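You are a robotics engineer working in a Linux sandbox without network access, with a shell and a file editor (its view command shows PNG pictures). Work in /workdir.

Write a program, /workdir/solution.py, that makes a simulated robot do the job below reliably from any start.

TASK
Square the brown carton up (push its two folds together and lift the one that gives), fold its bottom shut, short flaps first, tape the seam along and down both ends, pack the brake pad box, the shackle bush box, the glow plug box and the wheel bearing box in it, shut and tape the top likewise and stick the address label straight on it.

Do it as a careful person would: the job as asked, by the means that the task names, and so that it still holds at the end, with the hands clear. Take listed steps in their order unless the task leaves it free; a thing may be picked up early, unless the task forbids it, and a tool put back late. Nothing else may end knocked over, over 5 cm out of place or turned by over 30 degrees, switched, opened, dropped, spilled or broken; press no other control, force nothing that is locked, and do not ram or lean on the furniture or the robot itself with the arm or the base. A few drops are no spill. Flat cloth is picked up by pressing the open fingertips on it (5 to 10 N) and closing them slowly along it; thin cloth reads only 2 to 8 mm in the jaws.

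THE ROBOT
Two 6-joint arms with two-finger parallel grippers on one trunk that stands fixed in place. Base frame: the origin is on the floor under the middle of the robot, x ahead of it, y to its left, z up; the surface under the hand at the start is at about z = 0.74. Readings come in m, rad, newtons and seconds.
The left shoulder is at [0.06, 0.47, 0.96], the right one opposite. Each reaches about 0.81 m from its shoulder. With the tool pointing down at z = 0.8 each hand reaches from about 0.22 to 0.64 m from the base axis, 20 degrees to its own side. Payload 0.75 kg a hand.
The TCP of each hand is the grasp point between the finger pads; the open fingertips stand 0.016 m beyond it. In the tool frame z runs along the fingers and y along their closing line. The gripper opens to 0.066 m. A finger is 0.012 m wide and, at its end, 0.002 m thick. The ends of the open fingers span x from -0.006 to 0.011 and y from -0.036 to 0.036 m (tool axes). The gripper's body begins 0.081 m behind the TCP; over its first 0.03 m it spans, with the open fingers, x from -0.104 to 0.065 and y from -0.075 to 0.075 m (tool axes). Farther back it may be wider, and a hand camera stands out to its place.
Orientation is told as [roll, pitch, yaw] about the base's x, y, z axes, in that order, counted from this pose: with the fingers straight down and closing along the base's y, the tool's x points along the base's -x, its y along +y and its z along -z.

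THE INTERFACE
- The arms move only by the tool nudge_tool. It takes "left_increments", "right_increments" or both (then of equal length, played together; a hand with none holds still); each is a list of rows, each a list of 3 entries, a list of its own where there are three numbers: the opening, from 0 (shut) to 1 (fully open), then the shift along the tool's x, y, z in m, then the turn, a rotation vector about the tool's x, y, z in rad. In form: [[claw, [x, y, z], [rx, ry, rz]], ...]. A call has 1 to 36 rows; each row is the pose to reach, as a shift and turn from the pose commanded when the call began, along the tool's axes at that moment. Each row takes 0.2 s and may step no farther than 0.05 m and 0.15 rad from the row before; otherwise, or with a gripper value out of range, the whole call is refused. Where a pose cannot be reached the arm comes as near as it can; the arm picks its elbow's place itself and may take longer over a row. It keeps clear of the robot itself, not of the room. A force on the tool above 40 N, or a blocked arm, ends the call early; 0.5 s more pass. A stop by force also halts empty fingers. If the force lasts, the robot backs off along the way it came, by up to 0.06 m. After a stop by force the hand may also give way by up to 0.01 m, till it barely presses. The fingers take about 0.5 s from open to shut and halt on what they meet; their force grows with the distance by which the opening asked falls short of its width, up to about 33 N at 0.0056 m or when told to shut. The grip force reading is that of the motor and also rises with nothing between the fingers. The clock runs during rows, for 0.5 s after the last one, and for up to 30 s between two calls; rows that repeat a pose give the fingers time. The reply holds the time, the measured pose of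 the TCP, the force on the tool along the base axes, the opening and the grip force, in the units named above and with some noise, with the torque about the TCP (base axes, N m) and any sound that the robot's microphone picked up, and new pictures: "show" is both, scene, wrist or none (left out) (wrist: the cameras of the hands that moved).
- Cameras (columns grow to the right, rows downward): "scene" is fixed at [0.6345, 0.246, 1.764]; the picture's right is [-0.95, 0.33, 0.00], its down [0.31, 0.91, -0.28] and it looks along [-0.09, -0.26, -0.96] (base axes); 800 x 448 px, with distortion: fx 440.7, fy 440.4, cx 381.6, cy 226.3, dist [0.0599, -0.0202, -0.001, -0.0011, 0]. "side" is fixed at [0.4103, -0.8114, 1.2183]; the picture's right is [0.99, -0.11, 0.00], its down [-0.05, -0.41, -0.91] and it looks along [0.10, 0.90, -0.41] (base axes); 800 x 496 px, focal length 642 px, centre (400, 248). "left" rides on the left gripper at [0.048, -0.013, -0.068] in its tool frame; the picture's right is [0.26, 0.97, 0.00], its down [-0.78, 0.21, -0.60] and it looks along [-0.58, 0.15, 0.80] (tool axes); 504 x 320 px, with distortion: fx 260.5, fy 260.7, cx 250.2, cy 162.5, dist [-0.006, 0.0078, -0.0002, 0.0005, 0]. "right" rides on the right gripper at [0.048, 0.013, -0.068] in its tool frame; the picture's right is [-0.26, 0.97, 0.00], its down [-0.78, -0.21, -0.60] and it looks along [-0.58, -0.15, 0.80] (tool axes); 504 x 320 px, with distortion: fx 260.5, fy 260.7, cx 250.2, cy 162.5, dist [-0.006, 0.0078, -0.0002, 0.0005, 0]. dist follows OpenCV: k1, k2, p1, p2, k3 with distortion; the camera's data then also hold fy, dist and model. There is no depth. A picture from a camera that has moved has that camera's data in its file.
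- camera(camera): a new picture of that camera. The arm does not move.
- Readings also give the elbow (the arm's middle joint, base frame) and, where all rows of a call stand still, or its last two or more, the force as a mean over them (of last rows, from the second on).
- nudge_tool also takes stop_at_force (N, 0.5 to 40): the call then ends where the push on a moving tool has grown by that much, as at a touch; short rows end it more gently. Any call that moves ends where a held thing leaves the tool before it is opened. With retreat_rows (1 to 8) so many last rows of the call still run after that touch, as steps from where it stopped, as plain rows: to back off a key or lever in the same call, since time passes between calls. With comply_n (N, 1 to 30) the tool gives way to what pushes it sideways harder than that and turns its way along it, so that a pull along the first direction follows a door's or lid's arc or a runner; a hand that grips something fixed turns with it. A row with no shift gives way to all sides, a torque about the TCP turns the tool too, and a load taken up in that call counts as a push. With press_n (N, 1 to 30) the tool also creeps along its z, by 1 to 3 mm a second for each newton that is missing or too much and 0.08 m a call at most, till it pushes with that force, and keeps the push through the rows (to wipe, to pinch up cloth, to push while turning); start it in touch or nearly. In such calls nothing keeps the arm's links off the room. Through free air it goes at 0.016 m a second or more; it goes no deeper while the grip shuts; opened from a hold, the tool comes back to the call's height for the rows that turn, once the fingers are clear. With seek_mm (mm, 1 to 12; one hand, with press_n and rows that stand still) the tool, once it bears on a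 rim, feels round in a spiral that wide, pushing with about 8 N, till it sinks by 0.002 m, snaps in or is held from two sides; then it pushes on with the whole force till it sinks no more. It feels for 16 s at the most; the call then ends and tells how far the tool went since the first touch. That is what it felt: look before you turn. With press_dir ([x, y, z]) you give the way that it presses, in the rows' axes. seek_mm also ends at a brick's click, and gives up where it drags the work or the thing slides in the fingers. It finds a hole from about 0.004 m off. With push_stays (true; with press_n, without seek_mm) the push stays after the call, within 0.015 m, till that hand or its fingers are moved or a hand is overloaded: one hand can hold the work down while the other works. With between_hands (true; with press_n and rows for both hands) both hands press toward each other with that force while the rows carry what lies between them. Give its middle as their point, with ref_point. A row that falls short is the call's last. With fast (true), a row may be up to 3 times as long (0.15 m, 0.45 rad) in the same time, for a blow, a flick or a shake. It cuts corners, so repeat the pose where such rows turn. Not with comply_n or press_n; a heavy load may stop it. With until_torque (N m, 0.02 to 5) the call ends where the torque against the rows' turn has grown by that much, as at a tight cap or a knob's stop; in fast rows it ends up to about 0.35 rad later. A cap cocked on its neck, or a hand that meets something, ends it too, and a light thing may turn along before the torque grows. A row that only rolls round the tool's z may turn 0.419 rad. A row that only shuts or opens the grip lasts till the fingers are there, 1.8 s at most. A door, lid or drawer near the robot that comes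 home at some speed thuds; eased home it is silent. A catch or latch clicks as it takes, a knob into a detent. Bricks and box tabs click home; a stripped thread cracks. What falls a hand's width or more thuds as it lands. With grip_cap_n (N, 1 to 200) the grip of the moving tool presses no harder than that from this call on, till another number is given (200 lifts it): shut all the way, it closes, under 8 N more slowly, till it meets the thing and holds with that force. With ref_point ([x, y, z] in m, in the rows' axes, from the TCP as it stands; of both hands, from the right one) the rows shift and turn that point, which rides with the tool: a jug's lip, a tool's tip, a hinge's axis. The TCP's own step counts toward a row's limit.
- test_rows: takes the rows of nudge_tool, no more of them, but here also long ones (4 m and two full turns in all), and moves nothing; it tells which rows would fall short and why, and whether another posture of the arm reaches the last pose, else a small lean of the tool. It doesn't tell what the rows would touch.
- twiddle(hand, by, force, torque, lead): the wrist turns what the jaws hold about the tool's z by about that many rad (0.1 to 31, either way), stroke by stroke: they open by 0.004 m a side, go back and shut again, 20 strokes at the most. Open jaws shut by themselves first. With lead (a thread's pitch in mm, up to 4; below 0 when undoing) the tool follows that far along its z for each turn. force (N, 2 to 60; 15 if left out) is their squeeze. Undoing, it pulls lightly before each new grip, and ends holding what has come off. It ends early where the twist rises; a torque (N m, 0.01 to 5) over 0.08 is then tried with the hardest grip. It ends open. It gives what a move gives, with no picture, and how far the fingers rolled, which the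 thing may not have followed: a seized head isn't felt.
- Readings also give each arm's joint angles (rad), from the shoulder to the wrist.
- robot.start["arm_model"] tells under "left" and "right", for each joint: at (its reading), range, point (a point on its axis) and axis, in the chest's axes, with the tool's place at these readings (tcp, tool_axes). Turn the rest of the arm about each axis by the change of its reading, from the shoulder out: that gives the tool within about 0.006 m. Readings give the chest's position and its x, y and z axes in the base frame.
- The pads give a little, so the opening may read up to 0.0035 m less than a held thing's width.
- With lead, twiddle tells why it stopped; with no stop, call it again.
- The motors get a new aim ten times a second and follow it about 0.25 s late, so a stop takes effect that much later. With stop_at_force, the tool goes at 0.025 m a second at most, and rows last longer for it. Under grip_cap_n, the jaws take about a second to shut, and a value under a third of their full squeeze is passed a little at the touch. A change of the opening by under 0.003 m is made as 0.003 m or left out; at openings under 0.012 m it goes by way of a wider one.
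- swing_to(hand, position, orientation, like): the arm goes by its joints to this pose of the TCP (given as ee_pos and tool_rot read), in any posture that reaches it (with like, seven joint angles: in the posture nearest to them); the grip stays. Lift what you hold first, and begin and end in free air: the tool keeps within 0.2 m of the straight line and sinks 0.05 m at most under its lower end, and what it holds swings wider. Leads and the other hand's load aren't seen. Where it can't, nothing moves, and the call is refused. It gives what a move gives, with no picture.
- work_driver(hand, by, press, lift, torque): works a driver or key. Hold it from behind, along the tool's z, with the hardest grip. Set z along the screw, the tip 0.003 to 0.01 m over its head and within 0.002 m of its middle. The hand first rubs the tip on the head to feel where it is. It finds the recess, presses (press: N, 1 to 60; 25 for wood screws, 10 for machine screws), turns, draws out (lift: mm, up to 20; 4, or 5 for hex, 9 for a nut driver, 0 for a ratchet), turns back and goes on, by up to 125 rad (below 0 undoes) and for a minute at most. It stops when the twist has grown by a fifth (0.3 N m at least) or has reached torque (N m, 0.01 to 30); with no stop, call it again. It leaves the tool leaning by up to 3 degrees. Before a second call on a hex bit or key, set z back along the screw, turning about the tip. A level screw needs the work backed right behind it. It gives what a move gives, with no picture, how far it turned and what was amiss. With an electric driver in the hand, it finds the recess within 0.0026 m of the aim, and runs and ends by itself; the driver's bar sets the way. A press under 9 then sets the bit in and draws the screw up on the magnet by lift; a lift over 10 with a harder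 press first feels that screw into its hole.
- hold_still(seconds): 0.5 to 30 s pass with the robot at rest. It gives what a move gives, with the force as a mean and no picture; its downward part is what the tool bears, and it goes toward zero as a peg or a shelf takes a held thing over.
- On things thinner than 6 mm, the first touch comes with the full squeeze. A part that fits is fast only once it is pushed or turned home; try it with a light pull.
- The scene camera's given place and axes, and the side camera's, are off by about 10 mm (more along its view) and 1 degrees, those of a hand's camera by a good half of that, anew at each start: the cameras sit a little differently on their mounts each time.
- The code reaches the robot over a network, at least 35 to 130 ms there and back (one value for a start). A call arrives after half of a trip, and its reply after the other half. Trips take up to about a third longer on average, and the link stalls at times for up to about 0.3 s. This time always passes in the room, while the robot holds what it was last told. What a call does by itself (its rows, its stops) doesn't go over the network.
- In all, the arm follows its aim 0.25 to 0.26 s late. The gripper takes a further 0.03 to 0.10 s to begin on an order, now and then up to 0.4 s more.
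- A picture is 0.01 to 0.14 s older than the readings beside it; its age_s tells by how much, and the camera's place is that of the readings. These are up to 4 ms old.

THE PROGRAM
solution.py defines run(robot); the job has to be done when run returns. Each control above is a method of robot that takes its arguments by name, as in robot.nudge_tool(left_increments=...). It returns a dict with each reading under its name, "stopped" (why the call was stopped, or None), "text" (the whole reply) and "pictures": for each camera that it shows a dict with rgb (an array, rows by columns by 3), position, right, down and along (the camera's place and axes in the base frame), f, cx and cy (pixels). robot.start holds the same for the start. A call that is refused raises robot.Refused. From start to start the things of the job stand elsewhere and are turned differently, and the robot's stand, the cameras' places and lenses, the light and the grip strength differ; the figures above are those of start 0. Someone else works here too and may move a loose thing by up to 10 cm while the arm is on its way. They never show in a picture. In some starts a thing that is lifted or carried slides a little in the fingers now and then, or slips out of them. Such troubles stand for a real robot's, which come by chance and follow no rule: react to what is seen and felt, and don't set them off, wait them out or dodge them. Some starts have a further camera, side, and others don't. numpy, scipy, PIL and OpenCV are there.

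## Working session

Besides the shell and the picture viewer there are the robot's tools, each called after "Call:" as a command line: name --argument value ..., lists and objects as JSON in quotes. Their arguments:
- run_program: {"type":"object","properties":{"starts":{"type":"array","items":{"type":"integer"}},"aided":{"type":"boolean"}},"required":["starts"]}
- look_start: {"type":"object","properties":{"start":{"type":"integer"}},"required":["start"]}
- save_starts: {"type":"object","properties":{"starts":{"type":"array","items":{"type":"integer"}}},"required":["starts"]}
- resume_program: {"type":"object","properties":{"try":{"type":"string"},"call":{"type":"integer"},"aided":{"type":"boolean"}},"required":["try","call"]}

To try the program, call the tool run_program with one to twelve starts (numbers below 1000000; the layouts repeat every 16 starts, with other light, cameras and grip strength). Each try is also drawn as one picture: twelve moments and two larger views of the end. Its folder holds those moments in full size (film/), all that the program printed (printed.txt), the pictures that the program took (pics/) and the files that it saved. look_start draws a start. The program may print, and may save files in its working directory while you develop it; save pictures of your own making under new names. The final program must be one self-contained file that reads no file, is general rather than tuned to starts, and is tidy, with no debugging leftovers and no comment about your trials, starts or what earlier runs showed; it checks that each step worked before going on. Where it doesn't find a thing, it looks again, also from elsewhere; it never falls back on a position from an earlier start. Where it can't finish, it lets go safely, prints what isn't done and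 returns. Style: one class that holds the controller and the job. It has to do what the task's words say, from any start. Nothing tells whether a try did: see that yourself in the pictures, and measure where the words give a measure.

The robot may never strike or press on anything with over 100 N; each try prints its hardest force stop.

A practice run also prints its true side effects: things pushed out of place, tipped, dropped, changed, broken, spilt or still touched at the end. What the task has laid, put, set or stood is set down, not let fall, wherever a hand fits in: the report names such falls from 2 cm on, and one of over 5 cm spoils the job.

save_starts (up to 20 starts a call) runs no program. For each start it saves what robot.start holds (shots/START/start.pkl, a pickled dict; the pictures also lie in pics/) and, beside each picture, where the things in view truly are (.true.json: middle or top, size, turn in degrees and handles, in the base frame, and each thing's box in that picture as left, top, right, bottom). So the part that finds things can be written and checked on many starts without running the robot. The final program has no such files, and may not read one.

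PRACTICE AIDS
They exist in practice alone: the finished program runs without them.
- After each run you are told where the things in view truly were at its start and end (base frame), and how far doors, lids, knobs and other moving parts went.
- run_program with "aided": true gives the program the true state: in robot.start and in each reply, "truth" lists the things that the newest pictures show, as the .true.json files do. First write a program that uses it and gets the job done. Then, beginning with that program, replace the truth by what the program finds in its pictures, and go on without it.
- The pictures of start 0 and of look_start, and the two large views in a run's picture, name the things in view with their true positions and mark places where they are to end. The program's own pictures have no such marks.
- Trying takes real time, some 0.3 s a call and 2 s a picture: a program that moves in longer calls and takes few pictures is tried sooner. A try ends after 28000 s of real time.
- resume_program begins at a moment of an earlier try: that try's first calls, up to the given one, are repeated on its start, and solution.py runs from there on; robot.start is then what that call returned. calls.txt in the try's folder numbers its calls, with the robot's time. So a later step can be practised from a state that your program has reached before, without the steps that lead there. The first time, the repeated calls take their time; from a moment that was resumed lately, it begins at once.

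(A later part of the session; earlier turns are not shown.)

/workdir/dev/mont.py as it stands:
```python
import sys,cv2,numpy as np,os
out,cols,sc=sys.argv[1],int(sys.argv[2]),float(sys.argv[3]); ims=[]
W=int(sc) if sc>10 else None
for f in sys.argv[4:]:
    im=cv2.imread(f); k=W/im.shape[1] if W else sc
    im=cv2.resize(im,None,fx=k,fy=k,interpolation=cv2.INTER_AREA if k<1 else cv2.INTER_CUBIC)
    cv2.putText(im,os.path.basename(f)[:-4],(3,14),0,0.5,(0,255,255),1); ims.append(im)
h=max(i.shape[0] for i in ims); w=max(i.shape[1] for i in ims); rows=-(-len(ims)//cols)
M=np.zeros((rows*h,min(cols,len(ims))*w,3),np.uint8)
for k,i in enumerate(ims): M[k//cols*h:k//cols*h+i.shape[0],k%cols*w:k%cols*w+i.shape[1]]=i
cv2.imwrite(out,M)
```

```bash
cd /workdir; cat src/64_tape.py src/66_flip.py src/70_pack.py
```

```text
    # ---- Taping

    def hold_flaps(self, carton, top):
        """Presses both long flaps shut with the open left hand, from the near end."""
        axes = rot_z(carton.yaw)
        back = rot_z(min(carton.yaw, rad(-20))) @ -X
        R = tool(slant(back, 46), Z)

        def pressing(height, force):
            return goal(at_height(carton.centre, top + height) - 0.01 * axes[:, 0], R, 1, -force * Z, TIP)

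        way = [within_reach("left", pressing(0.09, 0)), pressing(0.03, 4), pressing(0.002, 18)]
        self.begin({"left": way})
        self.go("left", *way, step=0.012, hold=1)

    def hold_side(self, carton, top):
        """Moves the left hand out of the tape's way, onto the left flap."""
        e, n, _ = rot_z(carton.yaw).T
        R = tool(slant(n, 52), Z)

        def pressing(out, height, force):
            return goal(at_height(carton.centre, top + height) + out * n, R, 0, -force * Z, TIP)

        self.go("left", shifted(self.aim["left"], 0.035 * Z - 0.02 * e))
        self.go("left", shifted(self.aim["left"], 0.1 * n, 0))
        way = [pressing(0.08, 0.035, 0), pressing(0.058, 0.008, 0), pressing(0.058, 0.003, 18)]
        self.begin({"left": way})
        self.go("left", *way, step=0.012)

    def gun_arc(self, gun):
        """From the grasp of the lying gun to where it hangs clear, its nose staying on the table meanwhile."""
        for turn in rad([0, 2, -2, 4, -4, 6, -6, 8, -8, 10, -10]):  # the last joint cannot point the camera outward
            nose = at_height(gun.centre, TABLE) + rot_z(gun.yaw) @ (0.041 * X + 0.207 * rot_z(turn) @ X)
            ways = [(rot_z(gun.yaw + turn * (1 + share)) @ X, 82 - 55 * share) for share in np.linspace(0, 1, 7)]
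            arc = [goal(nose + 0.209 * slant(-along, angle), tool(Z, along), 0) for along, angle in ways]
            arc += [shifted(arc[-1], 0.04 * Z), shifted(arc[-1], 0.17 * Z - 0.1 * ways[-1][0])]
            q, least = self.plan("right", arc)
            if least > 0.05 and q[4] > 0:
                return arc
        raise RuntimeError("the tape gun lies out of reach")

    def take_gun(self, gun):
        """Lifts the gun in a light grip, so that it tips until its handle rests on the palm."""
        arc = self.gun_arc(gun)
        way = [shifted(arc[0], 0.08 * Z, 0.75), shifted(arc[0], ZERO, 0.75)]
        self.begin({"right": way + arc})
        self.go("right", *way, step=0.015, hold=1)
        self.grip("right", 0, hold=5, grip_cap_n=13)
        self.load["right"] = SimpleNamespace(weight=3, point=ZERO, middle=ZERO)
        self.go("right", *arc[1:-1], step=0.018, hold=1)
        self.grip("right", 0, hold=2, grip_cap_n=200)
        self.go("right", arc[-1])

    def put_gun_back(self, gun):
        arc = self.gun_arc(gun)[::-1]
        self.begin({"right": arc})
        self.go("right", arc[1])
        self.go("right", arc[2], step=0.012, grip_cap_n=13)
        self.load["right"] = None
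        self.go("right", *arc[3:], step=0.015, hold=1)
        self.grip("right", 0.75, grip_cap_n=200)
        self.go("right", shifted(self.aim["right"], 0.12 * Z))

    def gun_goal(self, roller, e, lean, force=ZERO):
        """The waypoint that holds the gun's roller at a point, the gun leaning back from the way `e`."""
        down, ahead = -slant(-e, lean), slant(e, 90 - lean)
        R = np.column_stack([down, ahead, np.cross(down, ahead)]) @ self.gun.axes.T
        return goal(roller, R, 0, force, self.gun.roller)

    def run_tape(self, carton, top):
        e, n, _ = rot_z(carton.yaw).T
        end = LONG / 2 + 0.0135

        def at(along, height, lean, pull=0, down=0, aside=0):
            roller = at_height(carton.centre, top + 0.012 + height) + along * e + aside * n
            return self.gun_goal(roller, e, lean, -pull * e - down * Z)

        def do(*stages, step=0.008):
            self.go("right", *[at(*stage) for stage in stages], step=step, turn=0.06, hold=1)
            self.peek()

        approach = [at(end - 0.04, 0.0, 15, aside=-0.24), at(end + 0.02, -0.04, 2, aside=-0.13), at(end + 0.015, -0.054, -5)]
        self.begin({"right": approach + [at(0, 0, 16), at(-end, -0.058, 50)]})
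        self.go("right", *approach, step=0.02, turn=0.08, hold=1)
        self.peek()
        do((end, -0.054, -5, 8))
        do((end, -0.035, -3, 8, -1), (end, -0.012, 0, 7, -2), (end - 0.002, 0.008, 4, 4, -2))
        do((end - 0.02, 0.014, 8, 2, 0), (end - 0.04, 0.008, 12, 2, 1), (end - 0.045, 0, 12, 2, 10))
        do((end - 0.07, 0, 14, 2, 10))
        self.hold_side(carton, top)
        do((0.02, 0, 16, 2, 10), (-0.04, 0, 20, 2, 10), (-end + 0.01, 0, 44, 1, 10))
        do((-end - 0.012, 0.002, 47, 1, 3), (-end - 0.032, 0, 50, 1, 0))
        do((-end - 0.022, -0.024, 55, 0, 1), (-end - 0.008, -0.034, 56, 0, 1), (-end, -0.035, 56, -7, 1))
        do((-end, -0.054, 56, -7, 2))
        do((-end, -0.054, 42, -7, 2))
        do((-end, -0.054, 32, -7, 2))
        do((-end - 0.045, -0.054, 32), (-end - 0.05, 0.02, 22))

    # ---- Turning over

    def flip_goal(self, hand, centre, height, yaw, roll, lean, gap=0.0, push=17):
        """The waypoint that sets a hand's fingertips on a long wall of the rolling carton."""
        out, up = SIDE[hand] * rot_z(yaw) @ Y, rot_z(yaw) @ rot_y(rad(roll)) @ Z
        point = at_height(centre, height) + out * (SHORT / 2 + 0.0015 + gap + TIP[0] * abs(np.sin(rad(lean))))
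        return goal(point, tool(out * np.cos(rad(lean)) + up * np.sin(rad(lean)), up), float(hand == "right"), -push * out, TIP)

    def flip(self, carton, place):
        """Lifts the carton between both hands and rolls it upright: the right drives, the left is the pivot."""
        def both(centre, height, yaw, roll, lean, *press):
            return (self.flip_goal("left", centre, height, yaw, 0, 50, *press),
                    self.flip_goal("right", centre, height, yaw, roll, lean, *press))

        def do(stages, **options):
            self.move(dict(zip(HANDS, zip(*stages))), **options)

        c, yaw = carton.centre, carton.yaw
        reach = [both(c, 0.953, yaw, 0, 40, 0.05, 0), both(c, 0.856, yaw, 0, 40, 0.02, 0), both(c, 0.856, yaw, 0, 40, 0.004, 0)]
        slide = [both(c, 0.856, yaw, 0, 40, 0, 6), both(place, 0.856, 0, 0, 40, 0, 6), both(place, 0.856, 0, 0, 40, 0.008, 0)]
        take = [both(place, 0.853, 0, 0, 12, 0.008, 0), both(place, 0.853, 0, 0, 12)]
        lift = [both(place, 0.876, 0, 0, 11), both(place, 0.93, 0, 0, 5)]
        roll = [both(place, 0.93, 0, -angle, lean) for angle, lean in ((60, 0), (120, 0), (180, -5))]
        lower = [both(place, height, 0, -180, -12) for height in (0.83, 0.818, 0.810, 0.803, 0.796)]
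        self.begin(dict(zip(HANDS, zip(*reach, *slide, *take, *lift, *roll, *lower))))
        do(reach)
        do(slide, step=0.008)
        do(take, step=0.005, hold=2)
        do(lift, step=0.012, turn=0.03)
        self.peek()
        do(roll, turn=0.06)
        self.peek()
        for stage in lower:
            do([stage], step=0.007, turn=0.015)
            if min(self.pose(h)[0][2] - self.aim[h].p[2] for h in HANDS) > 0.003:
                break
        self.peek()
        height = self.where("right")[2]
        do([both(place, height, 0, -180, -12, 0.004, 0), both(place, height + 0.01, 0, -180, -25, 0.02, 0),
            both(place, 0.95, 0, -180, -30, 0.05, 0)])

    def spread(self, carton):
        """Bends the long top flaps out, so that they stay out of the way."""
        def both(angle, push=0, radius=0.057):
            poses = []
            for h in HANDS:
                out = SIDE[h] * rot_z(carton.yaw) @ Y
                normal = slant(out, 90 - angle)
                point = at_height(carton.centre, 0.845) + SHORT / 2 * out + radius * slant(-out, angle) - 0.004 * normal
                poses.append(goal(point, tool(slant(out, 25), -out), 0, push * normal, TIP))
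            return poses

        inside = [both(12, 0, 0.11), both(25)]
        bend = [both(0, 2), both(-25, 4), both(-50, 5), both(-75, 5), both(-90, 5), both(-105, 5)]
        leave = [both(-80), both(-55), both(-35), both(-25, 0, 0.12)]
        self.begin(dict(zip(HANDS, zip(*inside, *bend, *leave))))
        self.move(dict(zip(HANDS, zip(*inside))))
        self.move(dict(zip(HANDS, zip(*bend))), step=0.012, hold=3)
        self.peek()
        self.move(dict(zip(HANDS, zip(*leave))), step=0.02)

    def drag(self, carton, place, yaw):
        """Slides the open carton sideways, with the open right hand against the inside of a long wall."""
        side = np.sign(place[1] - carton.centre[1])

        def inside(centre, yaw, height, gap=0.0):
            wall = side * rot_z(yaw) @ Y
            return goal(at_height(centre, height) + (0.074 - gap) * wall, tool(slant(-wall, 8), wall), 1, by=NAIL)

        down = [inside(carton.centre, carton.yaw, 0.95, 0.04), inside(carton.centre, carton.yaw, 0.81, 0.015)]
        slide = [inside(carton.centre, carton.yaw, 0.81), inside(place, yaw, 0.81)]
        up = [inside(place, yaw, 0.81, 0.02), inside(place, yaw, 0.95, 0.04)]
        self.begin({"right": down + slide + up})
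        self.go("right", *down)
        self.go("right", *slide, step=0.012, hold=1)
        self.go("right", *up)

    # ---- Packing

    def grasps(self, hand, box, blocks, most_lean, most_depth):
        """Ways to take a lying box from above that keep clear of the blocks, the best first."""
        options = []
        for across in (0, 1):
            length, width, height = box.size[1 - across], box.size[across], box.size[2]
            for side, pitch, roll, offset, depth, play in product(
                    (1, -1), (0, 10, -10, 20, -20, 30, -30, 40, -40), (0, 8, -8, 16, -16, 24, -24),
                    (0, 0.012, -0.012, 0.024, -0.024), (most_depth, 0.012), (0.022, 0.011)):
                if width < OPENING - 0.008 and abs(offset) < length / 2 - 0.015 and np.hypot(pitch, roll) <= most_lean:
                    cost = abs(pitch) / 15 + abs(roll) / 6 + abs(offset) / 0.01 - depth / 0.008 - play / 0.011
                    options.append((cost, across, side, pitch, roll, offset, min(depth, height - 0.004), play))
        for _, across, side, pitch, roll, offset, depth, play in sorted(options):
            along = side * box.axes[:, 1 - across]
            level = tool(slant(along, pitch), along)
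            R, width = spin(rad(roll) * along) @ level, box.size[across] / np.cos(rad(roll)) + play
            point = box.centre + offset * along + (box.size[2] / 2 - depth) * Z
            grasp = goal(point, R, min(1, width / OPENING), by=TIP)
            if not postures(hand, grasp.p, R):
                continue
            grasp.p += max(0, TABLE + 0.002 - (grasp.p + hand_points(width) @ R.T)[:, 2].min()) * Z
            way = [shifted(grasp, (0.04 + box.size[2]) * unit(Z - R[:, 2])), grasp]
            if hand_clearance(way, blocks) > 0.003 and self.plan(hand, way)[1] > 0.05:
                held = goal(point, level, by=TIP)
                yield SimpleNamespace(hand=hand, way=way, width=box.size[across],
                                      box=block(level.T @ (box.centre - held.p), level.T @ box.axes, box.size))

    def holding(self, grasp, box, lift=0.0, grip=0):
        """The waypoint that brings the grasped box to where `box` lies."""
        return goal(box.centre + lift * Z, box.axes @ grasp.box.axes.T, grip, by=grasp.box.centre)

    def plan_packing(self, name, box, blocks):
        """The right hand's grasp that takes a box into its slot, and that slot."""
        along, height = SLOTS[name]
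        axes = rot_z(self.carton.yaw)
        centre = at_height(self.carton.centre, FLOOR + height + box.size[2] / 2) + along * axes[:, 0]
        for grasp in self.grasps("right", box, blocks, 10, 0.016):
            for quarters in range(4):
                slot = block(centre, axes @ rot_z(quarters * np.pi / 2), box.size)
                way = [self.holding(grasp, slot, 0.1), self.holding(grasp, slot)]
                if abs(way[1].R[:, 1] @ axes[:, 0]) > 0.9 and way[1].R[1, 0] * grasp.way[1].R[1, 0] > 0 and self.plan("right", way)[1] > 0.05:
                    return grasp, slot
        return None

    def plan_relay(self, name, box, blocks):
        """A grasp of either hand that takes a box to a free place from which the right hand can pack it, and that place."""
        places = [block([x, y, TABLE + box.size[2] / 2], rot_z(rad(yaw)), box.size)
                  for x, y, yaw in sorted(product(np.arange(0.29, 0.5, 0.03), np.arange(-0.07, 0.06, 0.02), (90, 60, 120, 30, 150, 0)),
                                          key=lambda p: np.hypot(p[0] - 0.35, p[1] - 0.01) + abs(p[2] - 90) / 1000)]
        outlines = [footprint(place.centre, np.arctan2(*place.axes[1::-1, 0]), *box.size[:2]) for place in places]
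        free = (place for place, outline in zip(places, outlines)
                if outline[:, 0].min() > self.edge + 0.005 and clearance(outline, blocks) > 0.015)
        places = list(islice((place for place in free if self.plan_packing(name, place, blocks)), 12))
        for hand in HANDS:
            for grasp in islice(self.grasps(hand, box, blocks, 45, 0.024), 60):
                for place, half in product(places, (0, 1)):
                    place = block(place.centre, place.axes @ rot_z(half * np.pi), box.size)
                    way = [self.holding(grasp, place, lift, grasp.width / OPENING + 0.14) for lift in (0.07, 0)]
                    if self.plan(hand, way)[1] > 0.05 and hand_clearance(way, blocks) > 0.006:
                        return grasp, place
        raise RuntimeError(f"the {name} is out of reach")

    def pick(self, grasp, height):
        """Takes a box and lifts it."""
        hand = grasp.hand
        self.go(hand, *grasp.way, step=0.015, hold=1)
        self.grip(hand, 0)
        self.peek()
        above = within_reach(hand, shifted(grasp.way[0], (height - grasp.way[0].p[2]) * Z, 0))
        self.go(hand, shifted(grasp.way[0], ZERO, 0), above, step=0.02)

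    def set_down(self, grasp, place, height):
        hand, down = grasp.hand, self.holding(grasp, place)
        above = within_reach(hand, shifted(down, (height - down.p[2]) * Z))
        self.begin({hand: [above, down]})
        self.go(hand, shifted(down, 0.02 * Z), step=0.02)
        self.go(hand, shifted(down, -0.001 * Z), step=0.008, hold=1)
        self.peek()
        self.grip(hand, min(1, (self.opening(hand) + 0.009) / OPENING), hold=2)
        self.go(hand, shifted(self.aim[hand], 0.03 * Z), shifted(above, ZERO, self.aim[hand].grip), step=0.02)

    def move_box(self, name):
        """Takes a box one stage on: into the carton if the right hand reaches it, else to where it does."""
        box = self.find_boxes()[name]
        blocks = self.surroundings(name) + open_carton_blocks(self.carton)
        packing = self.plan_packing(name, box, blocks)
        grasp, place = packing or self.plan_relay(name, box, blocks)
        height = 0.96 if packing else 0.9
        self.begin({grasp.hand: [within_reach(grasp.hand, shifted(grasp.way[0], (height - grasp.way[0].p[2]) * Z))] + grasp.way})
        self.pick(grasp, height)
        self.set_down(grasp, place, height)
        self.park(grasp.hand)
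        self.moved(name, place, bool(packing))
        return bool(packing)
```

```bash
cd /workdir; cat src/80_label.py src/90_job.py; cat dev/devjob.py; cat dev/show.sh
```

```text
    # ---- Labelling

    def pinching(self, point, along, pitch, grip):
        """The waypoint that points the left hand along the label and down, one finger above the other."""
        return goal(point, tool(slant(-along, 90 - pitch), np.cross(Z, along)), grip, by=TIP)

    def take_label(self, label):
        """Lifts the overhanging end with the lower finger, shuts the upper one on it and peels the label off."""
        along = rot_z(label.yaw) @ X

        def lower_tip(inward, height, grip):
            point = label.centre + (inward - LABEL[0] / 2) * along + height * Z
            return self.pinching(point + grip * OPENING / 2 * slant(along, pitch), along, pitch, grip)

        for pitch in range(40, 66, 5):
            way = [lower_tip(-0.008, 0.09, 0.7), lower_tip(-0.008, 0, 0.7), lower_tip(-0.004, -0.016, 0.7), lower_tip(0.013, -0.016, 0.7)]
            if hand_clearance(way + [lower_tip(0.014, 0.008, 0)], self.surroundings()[-1:]) > 0.012:
                break
        self.begin({"left": way})
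        self.go("left", *way, step=0.012, hold=1)
        self.peek()
        self.go("left", lower_tip(0.013, 0.001, 0.7), step=0.004, hold=1)
        self.peek()
        self.go("left", *[lower_tip(0.014, 0.008 - 0.01 * grip, grip) for grip in np.linspace(0.65, 0, 12)], hold=2)
        self.peek()
        self.go("left", lower_tip(0.02, 0.03, 0), lower_tip(0.04, 0.07, 0), lower_tip(0.05, 0.16, 0), step=0.008)
        self.peek()

    def stick_label(self, carton):
        """Lays the label on the left flap from its far end on, and dabs it down with the right hand."""
        e, n, _ = rot_z(carton.yaw).T
        middle = at_height(carton.centre, RIM + 0.001) + 0.035 * n
        far, free = middle + LABEL[0] / 2 * e, LABEL[0] - 0.015

        def held(slope, lift=0.0, grip=0, back=0.0):
            return self.pinching(far + free * slant(-e, 90 - slope) + lift * Z - back * e, e, 32, grip)

        def over(along, height, aside=0.0, force=0):
            return goal(middle + along * e + aside * n + height * Z, tool(slant(-n, 20), -e), 0, -force * Z, TIP)

        def dabs(places):
            return [over(along, height, aside, force) for along, aside in places
                    for height, force in ((0.012, 0), (0, 6), (0.012, 0))]

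        self.begin({"left": [held(45, 0.05), held(6)]})
        self.go("left", held(45, 0.015))
        self.go("left", held(45), held(25), held(6), step=0.006, hold=1)
        self.peek()
        self.begin({"right": [over(0.045, 0.08), over(0.045, 0), over(-0.05, 0)]})
        self.go("right", *dabs([(0.045, 0), (0.022, 0), (0, 0)])[:-1], step=0.01, hold=1)
        self.grip("left", 0.25, hold=2)
        self.go("left", held(6, 0.004, 0.25, 0.03), step=0.006)
        self.go("left", held(6, 0.06, 0.25, 0.04), shifted(held(6, 0.1, 0.25, 0.02), 0.2 * Y))
        self.go("right", over(0, 0.012), *dabs([(-0.022, 0), (-0.046, 0)] + [(along, -0.025) for along in (-0.045, -0.015, 0.015, 0.045)]
                                                + [(along, 0.025) for along in (0.045, 0.015, -0.015, -0.045)]), step=0.012)
        self.go("right", over(-0.045, 0.08, 0.025))

    # ---- The job

    def surroundings(self, but=None):
        """What stands near the work, as blocks."""
        axes = rot_z(self.label.yaw)
        feeder = block(at_height(self.label.centre, TABLE) + 0.014 * axes[:, 0], axes, [0.142, 0.12, 0.152])
        platform = block([0, 0, 0.79], np.eye(3), [0.36, 1.2, 0.08])
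        return [box for name, box in self.boxes.items() if name != but] + gun_blocks(self.gun_rest) + [feeder, platform]

    def roomiest(self, places, points):
        """The first place where `points(place)` keep well clear of the surroundings, else the best one."""
        blocks = self.surroundings()
        return max(places, key=lambda place: min(clearance(points(place), blocks), 0.02))

    def choose_spot(self):
        ahead = np.clip(self.edge + 0.1 - SPOT[0], 0, 0.03)
        self.spot = self.roomiest([SPOT + [ahead, 0.6 * ahead - aside, 0] for aside in (0, 0.01, 0.02)], lambda place: np.vstack(
            [footprint(place, yaw, LONG, SHORT) for yaw in (np.pi / 2, np.pi / 4, SKEW)]))

    def square_up(self):
        place = self.roomiest([np.array([0.45, y, TABLE]) for y in (-0.13, -0.145, -0.16)],
                              lambda place: footprint(place, 0, 0.25, LONG))
        self.open_flat(self.find_flat(), place)
        self.park()
        self.stand_up(self.find_tube(place), self.spot)
        self.park()

    def shut_bottom(self):
        carton = self.find_carton("upturned", self.spot, np.pi / 2)
        self.fold_pair(carton, LONG / 2, 0.912, 0, 100, 4)
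        self.park()
        carton = self.find_carton("upturned", self.spot, np.pi / 2)
        for h, lean in (("left", 20), ("right", 10)):
            out = SIDE[h] * rot_z(wrap(carton.yaw, np.pi / 2)) @ Y
            self.crease(h, at_height(carton.centre, 0.912) + LONG / 2 * out, out, SIDE[h] * np.cross(Z, out), lean)
            self.park(h)
        self.turn_standing(self.find_carton("upturned", self.spot, np.pi / 2), SKEW, self.spot)
        self.park()

    def tape(self, state, hinge, spread):
        self.fold_pair(self.find_carton(state, self.spot, SKEW), SHORT / 2, hinge, spread, 90, 6)
        self.park()
        carton = self.find_carton(state, self.spot, SKEW)
        self.hold_flaps(carton, hinge + 0.002)
        self.gun_rest = self.find_gun()
        self.take_gun(self.gun_rest)
        self.find_held_gun()
        self.run_tape(carton, hinge + 0.002)
        self.put_gun_back(self.gun_rest)
        self.go("left", shifted(self.aim["left"], 0.06 * Z + 0.04 * Y))
        self.park()

    def turn_over(self):
        def room(place):
            low = [self.flip_goal("right", place, *pose) for pose in ((0.853, 0, 0, 12, 0.008), (0.803, 0, -180, -12))]
            low.append(self.flip_goal("left", place, 0.803, 0, 0, 50, 0.02))
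            return np.vstack([footprint(place, 0, LONG + 0.04, SHORT)] + [w.p + hand_points(OPENING * w.grip) @ w.R.T for w in low])

        place = self.roomiest([np.array([self.spot[0], y, TABLE]) for y in (-0.12, -0.13, -0.11, -0.14, -0.1, -0.09, -0.08)], room)
        self.flip(self.find_carton("upturned", self.spot, SKEW), place)
        self.park()
        self.spread(self.find_carton("upright", place, 0))
        self.park()
        place = self.roomiest([np.array([self.spot[0], y, TABLE]) for y in (-0.24, -0.22, -0.2, -0.18)],
                              lambda place: footprint(place, 0, LONG, SHORT + 0.02))
        self.drag(self.find_carton("upright", self.carton.centre, 0), place, 0)
        self.park()
        self.find_carton("upright", place, 0)

    def pack(self):
        for name in BOXES:
            if not any(self.move_box(name) for _ in range(3)):
                raise RuntimeError(f"the {name} did not get into the carton")

    def shut_top(self):
        self.drag(self.find_carton("upright", self.carton.centre, 0), self.spot, SKEW)
        self.park()
        carton = self.find_carton("upright", self.spot, SKEW)
        for end in (1, -1):
            self.fold_short_top(carton, end * rot_z(carton.yaw) @ X)
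        self.park()

    def put_label(self):
        label = self.find_label()
        self.take_label(label)
        self.stick_label(self.find_carton("upright", self.spot, SKEW))
        self.park()

    def steps(self):
        return [("square the carton up", self.square_up), ("fold the bottom's short flaps", self.shut_bottom),
                ("shut and tape the bottom", lambda: self.tape("upturned", 0.9165, 0)),
                ("turn the carton over", self.turn_over), ("pack the boxes", self.pack),
                ("fold the top's short flaps", self.shut_top), ("shut and tape the top", lambda: self.tape("upright", RIM, 0.06)),
                ("stick the label on", self.put_label)]
import sys,os,pickle,glob,traceback; sys.path.insert(0,'/workdir/dev')
from job import *
import job
NS=SimpleNamespace
np.set_printoptions(linewidth=200,suppress=True,precision=3)
def say(*a):
    with open('log.txt','a') as f: print(*a,file=f)
def carton_truth(T):
    """centre, axes (long, across, up the tube), shear and flap angles from the parts in view"""
    T={n.replace('brown carton ','').replace('brown carton','front wall'):t for n,t in T.items() if n.startswith('brown carton') and 'centre' in t}
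    th=[t['now'] if n!='back wall' else 180-t['now'] for n,t in T.items() if n in('left wall','right wall','back wall')]; th=th[0] if th else 88.
    e=np.array([np.cos(rad(th)),np.sin(rad(th)),0]); n=np.array([-e[1],e[0],0])
    W={'front':(-0.0765*e,-Y),'back':(0.0765*e,Y),'left':(-0.1115*X,n),'right':(0.1115*X,-n)}; A=[];B=[];fl={}
    for k,t in T.items():
        w=k.split(); c,o=W[w[0]]
        if w[1]!='wall':
            s=1 if w[1]=='top' else -1; a=rad(t['now']); c=c+s*Z*((0.0505 if w[0] in('front','back') else 0.047)+0.0375*np.cos(a))-o*0.0375*np.sin(a); fl[w[0],w[1]]=t['now']
        A.append(c); B.append(t['centre'])
    if len(A)<3: return None
    A=np.array(A); B=np.array(B); U,S,V=np.linalg.svd((B-B.mean(0)).T@(A-A.mean(0))); R=U@np.diag([1,1,-np.linalg.det(U@V)])@V
    c=B.mean(0)-R@A.mean(0)
    return NS(centre=c,R=R,shear=th,flaps={k:(R@W[k[0]][1],a) for k,a in fl.items()},res=np.abs(A@R.T+c-B).max(),n=len(A))
class Dev(CartonJob):
    def __init__(s,robot):
        s.calls=0; s.truth={}; s.known={t['name']:t for t in robot.start.get('truth',[])}; s.quiet=False; s.shots=0
        if 'pictures' not in robot.start or len(robot.start['pictures'])<3: robot.start=dict(robot.start,pictures={c:None for c in CAMERAS})
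        super().__init__(robot)
    def call(s,name,**k):
        r=super().call(name,**k); s.calls+=1
        if name=='camera' and 'truth' in r: s.truth.update({t['name']:t for t in r['truth']}); s.known.update(s.truth)
        if name!='camera': s.truth={}
        n=[l for l in r['text'].split('\n') if not l.startswith(('left_','right_','chest','clock','left joints','right joints','stops so'))]
        s.notes=n if name!='camera' else []
        if r.get('stopped') or 'out of reach' in r['text']: say('!!',s.calls,r.get('stopped'),*n)
        return r
    def play(s,commands,hold,**k):
        super().play(commands,hold,**k)
        if s.quiet: return
        o=f'{s.calls} t{s.reply["clock"]:.0f} {traceback.extract_stack()[[i for i,f in enumerate(traceback.extract_stack()) if f.name not in("play","move","go","grip","travel","begin","do")][-1]].name}'
        for h in commands:
            p,R=s.pose(h); o+=f' {h[0]}:{np.round(p,3).tolist()} e{np.round((p-s.aim[h].p)*1000).astype(int).tolist()} F{np.round(s.reply[h+"_ft_force"]).astype(int).tolist()} o{s.opening(h):.3f}'
        say(o.replace(', ',','),*[x[:90] for x in s.notes])
    def pic(s,*cams):
        V=s.look(*(cams or('side' if 'side' in s.cameras else 'scene',)))
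        for v in V: cv2.imwrite(f'p{s.calls:03d}_{v.name}.jpg',v.rgb[:,:,::-1])
        s.angles(); return V
    def angles(s):
        c=carton_truth(s.truth)
        if c: say('     carton',c.centre,'long',c.R[:,0].round(2),'up',c.R[:,2].round(2),'shear',c.shear,' '.join(f'{k[0][0]}{k[1][0]}={a:.0f}' for k,(o,a) in sorted(c.flaps.items(),key=lambda x:x[0][::-1])),'res %.3f'%c.res)
        return c
    def record(s,kind,views,**k):
        pickle.dump(dict(kind=kind,views=views,truth=dict(s.truth),known=dict(s.known),errors=s.errors,**k),open(f'rec{s.calls:03d}_{kind}.pkl','wb'))
    def calibrate(s):
        s.quiet=True; V=super().calibrate(); s.quiet=False; s.record('survey',V); say('calibrated',*[np.degrees(s.errors[h][:6]).round(1) for h in HANDS]); return V
    def save(s):
        pickle.dump({k:v for k,v in s.__dict__.items() if k not in('robot','reply')},open(f'state{s.calls}.pkl','wb')); say('SAVED',s.calls)
    def restore(s,run,n):
        s.__dict__.update(pickle.load(open(glob.glob(f'/workdir/runs/{run}*/state{n}.pkl')[0],'rb')))
    def peek(s):
        s.record('peek',s.pic(*s.peekcams),where=traceback.extract_stack()[-2].name); s.show_boxes()
        if s.load['right']: s.gun_true()
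        t=s.truth.get('address label')
        if t and s.showlabel: say('      label',t['centre'],t['yaw'],t['tilt'],t['foot_top_z'])
    def see_held_gun(s):
        s.look('side','scene'); hp,G=s.gun_true()
        d=np.arctan2(G[2,0],G[0,0]); gx=np.array([np.cos(d),0,np.sin(d)]); G=np.column_stack([gx,-Y,np.cross(gx,-Y)]); hp[1]=0
        s.gun=NS(axes=G,roller=hp+G@[0.235,-0.033,0]); s.load['right']=NS(weight=4,point=s.gun.roller,middle=hp+G@[0.093,0.018,0])
    def see(s,kind):
        V=s.look(); c=s.angles(); s.record(kind,V)
        for v in V:
            if v.name in s.showcams: cv2.imwrite(f'p{s.calls:03d}_{v.name}.jpg',v.rgb[:,:,::-1])
        if kind=='flat':
            t=s.known['brown carton']; a=rad(t['yaw']+90); return NS(centre=at_height(t['centre'],TABLE)-0.075*rot_z(a)@Y,yaw=a)
        e=c.R[:,0]; a=np.arctan2(e[1],e[0])
        if kind=='tube':
            u=rot_z(wrap(a-np.pi/2))@Y; return NS(centre=at_height(c.centre-0.0765*np.cos(rad(c.shear))*u,TABLE),yaw=wrap(a-np.pi/2),shear=c.shear)
        return NS(centre=at_height(c.centre,TABLE),yaw=wrap(a),shear=c.shear)
    showlabel=False; showcams=('scene',); peekcams=()
    def gun_true(s):
        t=s.truth.get('red tape gun')
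        if not t: return
        c=np.array(t['centre']); hp=np.array(t['handles'][0]); d=unit(c-hp); p,R=s.pose('right'); best=None
        for a in np.arange(-60,60,0.25):
            gy=-unit(R[:,1]-d*(R[:,1]@d)); gz=spin(d*rad(a))@np.cross(d,gy); e=abs(np.degrees(np.arccos(gz[2]))-t['tilt'])+0.15*abs(a)
            if best is None or e<best[0]: best=(e,gz)
        gz=best[1]; gx=spin(-gz*np.arctan2(0.018,0.093))@d; gy=np.cross(gz,gx); ro=hp+0.235*gx-0.033*gy; g=R.T@gx
        say('     roller',ro,'gz',gz.round(2),'lean %.0f'%np.degrees(np.arctan2(np.hypot(*gx[:2])*np.sign(gx[0]),-gx[2])),'in tool',R.T@(ro-p),'d %.1f'%np.degrees(np.arctan2(g[2],g[0])),'gx.y %.3f'%g[1],'hp',R.T@(hp-p)); return R.T@(hp-p),R.T@np.column_stack([gx,gy,gz])
    def things(s):
        return {n:block(t['centre']+s.dx*X,rot_z(rad(t['yaw'])),t['size']) for n,t in s.known.items() if n in BOXES or n in('label feeder','address label','leaflet','red tape gun')}
    def show_boxes(s):
        if any(n in BOXES for n in s.truth): say('     ',*[f"{n[:5]} {t['centre']} {t['yaw']:.0f} t{t['tilt']}" for n,t in s.truth.items() if n in BOXES])
    def aim_camera(s,h,target,back,dist,camera):
        R=tool(back,camera); w=goal(target,R,1,by=np.array([0.048,-0.013*SIDE[h],-0.068])+dist*np.array([-0.58,0.15*SIDE[h],0.80]))
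        s.begin({h:[w]}); s.grip(h,1,hold=1); s.pic(h)
    def moved(s,name,place,packed):
        if packed: s.boxes.pop(name); s.packed=s.packed+(name,)
    packed=()
    def find_flat(s): return s.see('flat')
    def find_tube(s,place): return s.see('tube')
    def find_carton(s,state,place,yaw):
        s.carton=s.see(state); return s.carton
    def find_boxes(s):
        s.record('boxes',s.look()); s.show_boxes(); s.boxes={n:b for n,b in s.things().items() if n in BOXES and n not in s.packed}; return s.boxes
    def find_gun(s):
        s.record('gun',s.look('right','scene','side')); return s.see_gun()
    def find_held_gun(s):
        s.record('held',s.look('right','scene','side')); r=s.gun_true(); hp,G=r or (np.array([-0.014,0,-0.030]),rot_y(-rad(52)))
        d=np.arctan2(G[2,0],G[0,0]); gx=np.array([np.cos(d),0,np.sin(d)]); G=np.column_stack([gx,-Y,np.cross(gx,-Y)]); hp[1]=0
        s.gun=NS(axes=G,roller=hp+G@[0.235,-0.033,0]); s.load['right']=NS(weight=4,point=s.gun.roller,middle=hp+G@[0.093,0.018,0])
    def see_label(s):
        t=s.known['address label']; return NS(centre=np.array(t['centre'])+s.dx*X,yaw=rad(t['yaw']+90))
    def find_label(s):
        s.record('label',s.look()); return s.see_label()
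    def survey(s):
        s.calibrate(); s.label=s.see_label(); s.gun_rest=s.see_gun(); s.edge=s.gun_rest.centre[0]-0.107
        s.boxes={n:b for n,b in s.things().items() if n in BOXES}; s.choose_spot(); say('spot',s.spot)
    def all(s,first=0,last=99):
        if first==0: s.survey(); s.save()
        for i,(n,f) in list(enumerate(s.steps()))[first:last]:
            say('==',i,n); f(); s.save()
        s.see('upright')
    dx=0.002
    def see_gun(s):
        t=s.known['red tape gun']; return NS(centre=np.array(t['handles'][0]),yaw=rad(t['yaw']))
#!/bin/bash
# show.sh [cols width]: log and montage of the last run
D=$(ls -d /workdir/runs/* | tail -1); awk '!(/UNREACH/ && p){print} {p=/UNREACH/}' $D/log.txt | cut -c1-${W:-200} | grep -v "${V:-^XXX}"; rm -f /workdir/v/m.png; python3 /workdir/dev/mont.py /workdir/v/m.png ${1:-3} ${2:-520} $D/p[0-9]*.jpg
```

```bash
cd /workdir; cat dev/dry2.py dev/dry.py dev/lay.py dev/sub.py dev/ortho.py dev/mont.py dev/crop.py
```

```text
import sys,time; sys.path.insert(0,'/workdir/dev')
import devjob
from devjob import *
from lay import truth,flat
src=open('/workdir/dev/dry.py').read(); exec(src[src.index('class Fake'):src.index('f=Fake()')])
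ROLL=[(0.53,-0.385),(0.51,-0.515),(0.48,-0.43),(0.50,-0.375),(0.50,-0.53),(0.495,-0.44),(0.445,-0.44),(0.54,-0.385),(0.51,-0.445),(0.485,-0.49),(0.505,-0.445),(0.445,-0.52),(0.496,-0.377),(0.51,-0.44),(0.515,-0.46),(0.46,-0.48)]
devjob.say=lambda *a:None
class Fk(Fake):
    def put(s,h,p,R,tag):
        q=nearest_posture(h,p,R,s.q[h]); s.p[h]=(p,R); j=s.j
        fn=[f.name for f in traceback.extract_stack() if f.filename.endswith('/job.py') and f.name not in('play','move','go','grip','do','call','swing','<lambda>','<genexpr>')]
        key='.'.join(fn[1:][-2:] if fn[-1] not in('travel','begin') else fn[-3:])+':'+h[0]
        if q is None: s.bad[key+' REACH']=p.round(2); return
        if ease(q)<0.02 or (tag!='swing' and np.abs(q-s.q[h]).max()>0.6): s.bad[key+' LIMIT']=q.round(2)
        s.q[h]=q
        if hasattr(j,'spot'):
            P=p+hand_points(0.066*s.g[h])@R.T; B=dict(j.boxes); S=j.surroundings(); B.update(feeder=S[-2],plat=S[-1]); B.pop(j.cur,None)
            if 'gun' not in key and 'tape' not in key: B.update(gun0=S[-5],gun1=S[-4],gun2=S[-3])
            if 'label' in key: B.pop('feeder')
            for n,b in B.items():
                c=clearance(P,[b]); k=key+' '+n[:6]
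                if c<0.006: s.bad[k]=min(s.bad.get(k,9),round(c*1000))
class D(Dev):
    cur=None
    def peek(s):pass
    def save(s):pass
    def look(s,*a):return []
    def see(s,k):pass
    def record(s,*a,**k):pass
    def calibrate(s): s.park()
    def gun_true(s): return None
    def find_flat(s):
        LF,u=flat(s.known); return NS(centre=at_height(LF-0.185*u,TABLE),yaw=np.arctan2(-u[0],u[1]))
    def find_tube(s,place): return NS(centre=place,yaw=0.)
    def find_carton(s,state,place,yaw):
        s.carton=NS(centre=place,yaw=wrap(yaw)); return s.carton
    def find_boxes(s): return s.boxes
    def move_box(s,n):
        s.cur=n; t=time.time(); r=super().move_box(n); s.cur=None; s.log.append(f'{n[0]}{"P" if r else s.h[0]+str(s.boxes[n].centre[:2].round(2))}{time.time()-t:.0f}s'); return r
    def pick(s,g,h): s.h=g.hand; super().pick(g,h)
    def moved(s,n,place,packed):
        s.boxes[n]=place; super().moved(n,place,packed)
for L in map(int,sys.argv[1:] or range(16)):
    f=Fk(); f.bad={}; j=f.j=D(f); j.known=truth(L); j.log=[]; j.quiet=True
    j.known['red tape gun']=dict(handles=[[ROLL[L][0]-0.125,ROLL[L][1]-0.03,0.769]],yaw=2,centre=ZERO,size=ZERO)
    try: j.all()
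    except RuntimeError as e: print('  FAIL',e,[f.name for f in traceback.extract_tb(e.__traceback__)][2:5])
    print(L,'spot',j.spot[:2],'t%.0f'%f.t,*j.log,f.bad,flush=True)
import sys,os,runpy,pickle,glob; sys.path.insert(0,'/workdir/dev')
import devjob
from devjob import *
class Fake:
    class Refused(Exception): pass
    def __init__(s):
        s.start=pickle.load(open('/workdir/runs/081_start12/cal.pkl','rb'))[0]; s.t=0
        s.q={h:np.delete(s.start[h+'_joint angles'],2) for h in HANDS}; s.p={h:forward(h,s.q[h]) for h in HANDS}; s.g={h:1 for h in HANDS}
    def reply(s):
        r={'clock':s.t,'stopped':None,'text':'','pictures':s.start['pictures']}
        for h in HANDS: r.update({h+'_ee_pos':s.p[h][0],h+'_tool_rot':Rotation.from_matrix(s.p[h][1]@DOWN).as_euler('xyz'),h+'_ft_force':[0,0,0],h+'_opening':0.066*s.g[h],h+'_gripper_force':0,h+'_joint angles':np.insert(s.q[h],2,0)})
        return r
    def put(s,h,p,R,tag):
        q=nearest_posture(h,p,R,s.q[h]); s.p[h]=(p,R)
        if q is None: print('  REACH',tag,h,np.round(p,3)); return
        if ease(q)<0.03 or (tag!='swing' and np.abs(q-s.q[h]).max()>0.6): print('  LIMIT/JUMP',tag,h,np.round(p,3),np.round(q,2))
        s.q[h]=q
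        if os.environ.get('TR')==h[0]:
            H=p+hand_points(0.02)@R.T; d=rad(53); gx=np.array([np.cos(d),0,np.sin(d)]); G=np.column_stack([gx,-Y,np.cross(gx,-Y)]); a=np.linspace(0,6.28,20)
            P=np.vstack([grid((-0.06,0.067,8),(-0.012,0.012,2),(-0.015,0.015,2)),grid((0.07,0.247,10),(-0.045,-0.02,2),(-0.029,0.029,2))]+[np.c_[0.126+0.053*np.cos(a),0.026+0.053*np.sin(a),z+0*a] for z in(-0.029,0.029)])
            P=p+(P@G.T+[-0.014,0,-0.03])@R.T; B=[block([0,0,0.43],np.eye(3),[0.4,2,0.8])]; C=[block([0.06,-0.47,0.88],np.eye(3),[0.16,0.16,0.2])]
            print(tag,np.round(p,3),np.round(q,2),'roller',np.round(p+R@[0.129,0.033,0.156],3),'plat %.3f %.3f base %.3f xmax %.3f %.3f zmin %.3f'%(clearance(H,B),clearance(P,B),clearance(H,C),H[:,0].max(),P[:,0].max(),P[:,2].min()))
    def nudge_tool(s,**k):
        for h in HANDS:
            p0,R0=s.p[h]
            for g,d,r in k.get(h+'_increments',[]): s.g[h]=g; s.put(h,p0+R0@d,R0@spin(r),'row')
        s.t+=0.5+0.2*max(len(k.get(h+'_increments',[])) for h in HANDS); return s.reply()
    def swing_to(s,hand,position,orientation,like=None):
        s.q[hand]=np.delete(like,2); s.put(hand,np.array(position),Rotation.from_euler('xyz',orientation).as_matrix()@DOWN,'swing'); s.t+=1.5; return s.reply()
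    def hold_still(s,seconds): s.t+=seconds; return s.reply()
    def camera(s,camera): return s.reply()
f=Fake(); L=Dev.restore
def restore(s,run,n):
    L(s,run,n); f.p={h:(w.p,w.R) for h,w in s.command.items()}; f.q=dict(s.posture); s.reply=f.reply()
Dev.restore=restore; Dev.pic=lambda s,*c:[]; Dev.save=lambda s:None; Dev.record=lambda s,*a,**k:None; Dev.calibrate=lambda s:s.park()
n=[0]
def see(s,kind):
    if kind=='inverted': n[0]+=1
    if kind=='flat': return NS(centre=np.array([0.455,-0.1,TABLE]),yaw=0.)
    if kind=='tube': return NS(centre=np.array([0.46,-0.13,TABLE]),yaw=0.,shear=88)
    return NS(centre=SPOT.copy(),yaw=np.pi/2 if kind=='inverted' and n[0]<3 and 'stand_up' in open('/workdir/solution.py').read() else 0.,shear=88)
Dev.gun_true=lambda s:(np.array([-0.014,0,-0.030]),rot_y(-rad(53))@np.diag([1,-1,-1.])); Dev.look=lambda s,*a:[]
Dev.see=see; Dev.dry=True
devjob.say=lambda *a: print(*a) if len(sys.argv)>1 else None
os.makedirs('/tmp/dry',exist_ok=True); os.chdir('/tmp/dry')
runpy.run_path('/workdir/solution.py')['run'](f); print('dry ok',round(f.t))
import json,glob,numpy as np
def truth(s):
    T={}
    for f in glob.glob(f'/workdir/shots/{s}/pics/*.true.json'):
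        d=json.load(open(f))
        for t in (d if isinstance(d,list) else d.get('things',d)): T[t['name']]=t
    return T
def flat(T):
    if 'brown carton' in T:
        t=T['brown carton']; a=np.radians(t['yaw']); u=-np.array([np.cos(a),np.sin(a),0]); return np.array(t['centre'])+0.11*u,u
    l=np.array(T['brown carton left wall']['centre']); r=np.array(T['brown carton back wall']['centre']); u=(l-r)*[1,1,0]; u/=np.linalg.norm(u); return l+0.075*u,u
if __name__=='__main__':
    import cv2
    ims=[]
    for s in range(16):
        T=truth(s); LF,u=flat(T); v=np.cross(u,[0,0,1]); im=np.full((240,400,3),255,np.uint8)
        px=lambda p:(int((0.5-p[1])*330),int((0.85-p[0])*330))
        def rect(c,a,b,col): cv2.polylines(im,[np.array([px(c+i*a+j*b) for i,j in((1,1),(1,-1),(-1,-1),(-1,1))])],1,col,1,16)
        for y in np.arange(-0.6,0.5,0.1): cv2.line(im,px([0,y]),px([1,y]),(200,200,200) if abs(y)>.01 else (120,120,120))
        for x in np.arange(0.2,0.9,0.1): cv2.line(im,px([x,-1]),px([x,1]),(200,200,200) if abs(x-0.4)>.01 else (120,120,120))
        rect(LF-0.185*u,0.185*u,0.125*v,(0,80,160))
        for n,t in T.items():
            if 'size' in t and 'centre' in t and not n.startswith('brown'):
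                a=np.radians(t['yaw']); e=np.array([np.cos(a),np.sin(a),0]); rect(np.array(t['centre']),e*t['size'][0]/2,np.cross(e,[0,0,1])*t['size'][1]/2,(0,0,255) if 'gun' in n else (0,140,0) if 'box' in n else (0,0,0))
        cv2.putText(im,str(s),(3,15),0,0.5,(0,0,0)); ims.append(im)
    cv2.imwrite('/workdir/v/m.png',np.vstack([np.hstack(ims[i*4:i*4+4]) for i in range(4)]))
def sub(f,a,b):
    f=f if '/' in f or f=='solution.py' else __import__('glob').glob(f'/workdir/src/{f}*')[0]
    s=open(f).read(); assert s.count(a)==1,(a,s.count(a)); open(f,'w').write(s.replace(a,b))
def between(f,a,b,new):
    f=f if '/' in f else __import__('glob').glob(f'/workdir/src/{f}*')[0]
    s=open(f).read(); i=s.index(a); j=s.index(b,i+1) if b else len(s); open(f,'w').write(s[:i]+new+s[j:])
import sys; sys.path.insert(0,'/workdir/dev')
from devjob import *
def proj(v,P):
    p,R=v.pose; L=(np.asarray(P,float).reshape(-1,3)-p)@R; L[L[:,2]<0.02]=[99,99,1]
    return cv2.projectPoints(L,np.zeros(3),np.zeros(3),v.K,v.dist)[0][:,0]
def ortho(v,z,x0,x1,y0,y1,res=0.001,gam=0.6,step=0.05):
    xs=np.arange(x1,x0,-res); ys=np.arange(y1,y0,-res); G=np.stack(np.meshgrid(xs,ys,[z],indexing='ij'),-1).reshape(-1,3)
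    uv=proj(v,G).reshape(len(xs),len(ys),2).astype(np.float32); im=cv2.remap(v.rgb[:,:,::-1],uv[...,0],uv[...,1],cv2.INTER_CUBIC)
    im=(255*(im/255.)**gam).astype(np.uint8)
    for x in np.arange(np.ceil(x0/step)*step,x1,step): r=min(len(xs)-1,int((x1-x)/res)); im[r,::6]=(0,255,255); cv2.putText(im,f'{x:.2f}',(0,r),0,0.4,(0,255,255))
    for y in np.arange(np.ceil(y0/step)*step,y1,step): c=min(len(ys)-1,int((y1-y)/res)); im[::6,c]=(0,255,255); cv2.putText(im,f'{y:.2f}',(c,10),0,0.4,(0,255,255))
    return im
if __name__=='__main__':
    V=pickle.load(open('/workdir/runs/100_start12/rec452_closed.pkl','rb'))['views']
    cv2.imwrite('/workdir/v/m.png',np.vstack([ortho(v,0.83,0,0.3,-0.7,0.7,0.001,0.45) for v in V]))
import sys,cv2,numpy as np,os
out,cols,sc=sys.argv[1],int(sys.argv[2]),float(sys.argv[3]); ims=[]
W=int(sc) if sc>10 else None
for f in sys.argv[4:]:
    im=cv2.imread(f); k=W/im.shape[1] if W else sc
    im=cv2.resize(im,None,fx=k,fy=k,interpolation=cv2.INTER_AREA if k<1 else cv2.INTER_CUBIC)
    cv2.putText(im,os.path.basename(f)[:-4],(3,14),0,0.5,(0,255,255),1); ims.append(im)
h=max(i.shape[0] for i in ims); w=max(i.shape[1] for i in ims); rows=-(-len(ims)//cols)
M=np.zeros((rows*h,min(cols,len(ims))*w,3),np.uint8)
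for k,i in enumerate(ims): M[k//cols*h:k//cols*h+i.shape[0],k%cols*w:k%cols*w+i.shape[1]]=i
cv2.imwrite(out,M)
import sys,cv2,numpy as np
# crop.py size file:x:y:halfwidth ...
S=int(sys.argv[1]); ims=[]
for a in sys.argv[2:]:
    f,x,y,r=a.split(':'); x,y,r=int(x),int(y),int(r); im=cv2.imread(__import__("glob").glob(f)[0])
    c=cv2.getRectSubPix(im,(2*r,2*r),(x,y)); c=cv2.resize(c,(S,S),interpolation=cv2.INTER_CUBIC); ims.append((255*(c/255.)**0.7).astype(np.uint8))
n=max(1,1600//S); ims+= [ims[0]*0]*(-len(ims)%n if len(ims)>n else 0)
cv2.imwrite('/workdir/v/m.png',np.vstack([np.hstack(ims[i:i+n]) for i in range(0,len(ims),n)]))
```

```bash
cd /workdir; python3 dev/lay.py; ls runs | tail -15; du -sh runs; df -h /workdir | tail -1
```

```text
097_start12
098_start12
099_start12
100_start12
101_start12
102_start12
103_start12
104_start12
105_start12
106_start12
107_start12
108_start12
109_start12
110_start12
111_start12
1.4G	runs
/dev/vda        252G  3.0G   79G   4% /
```

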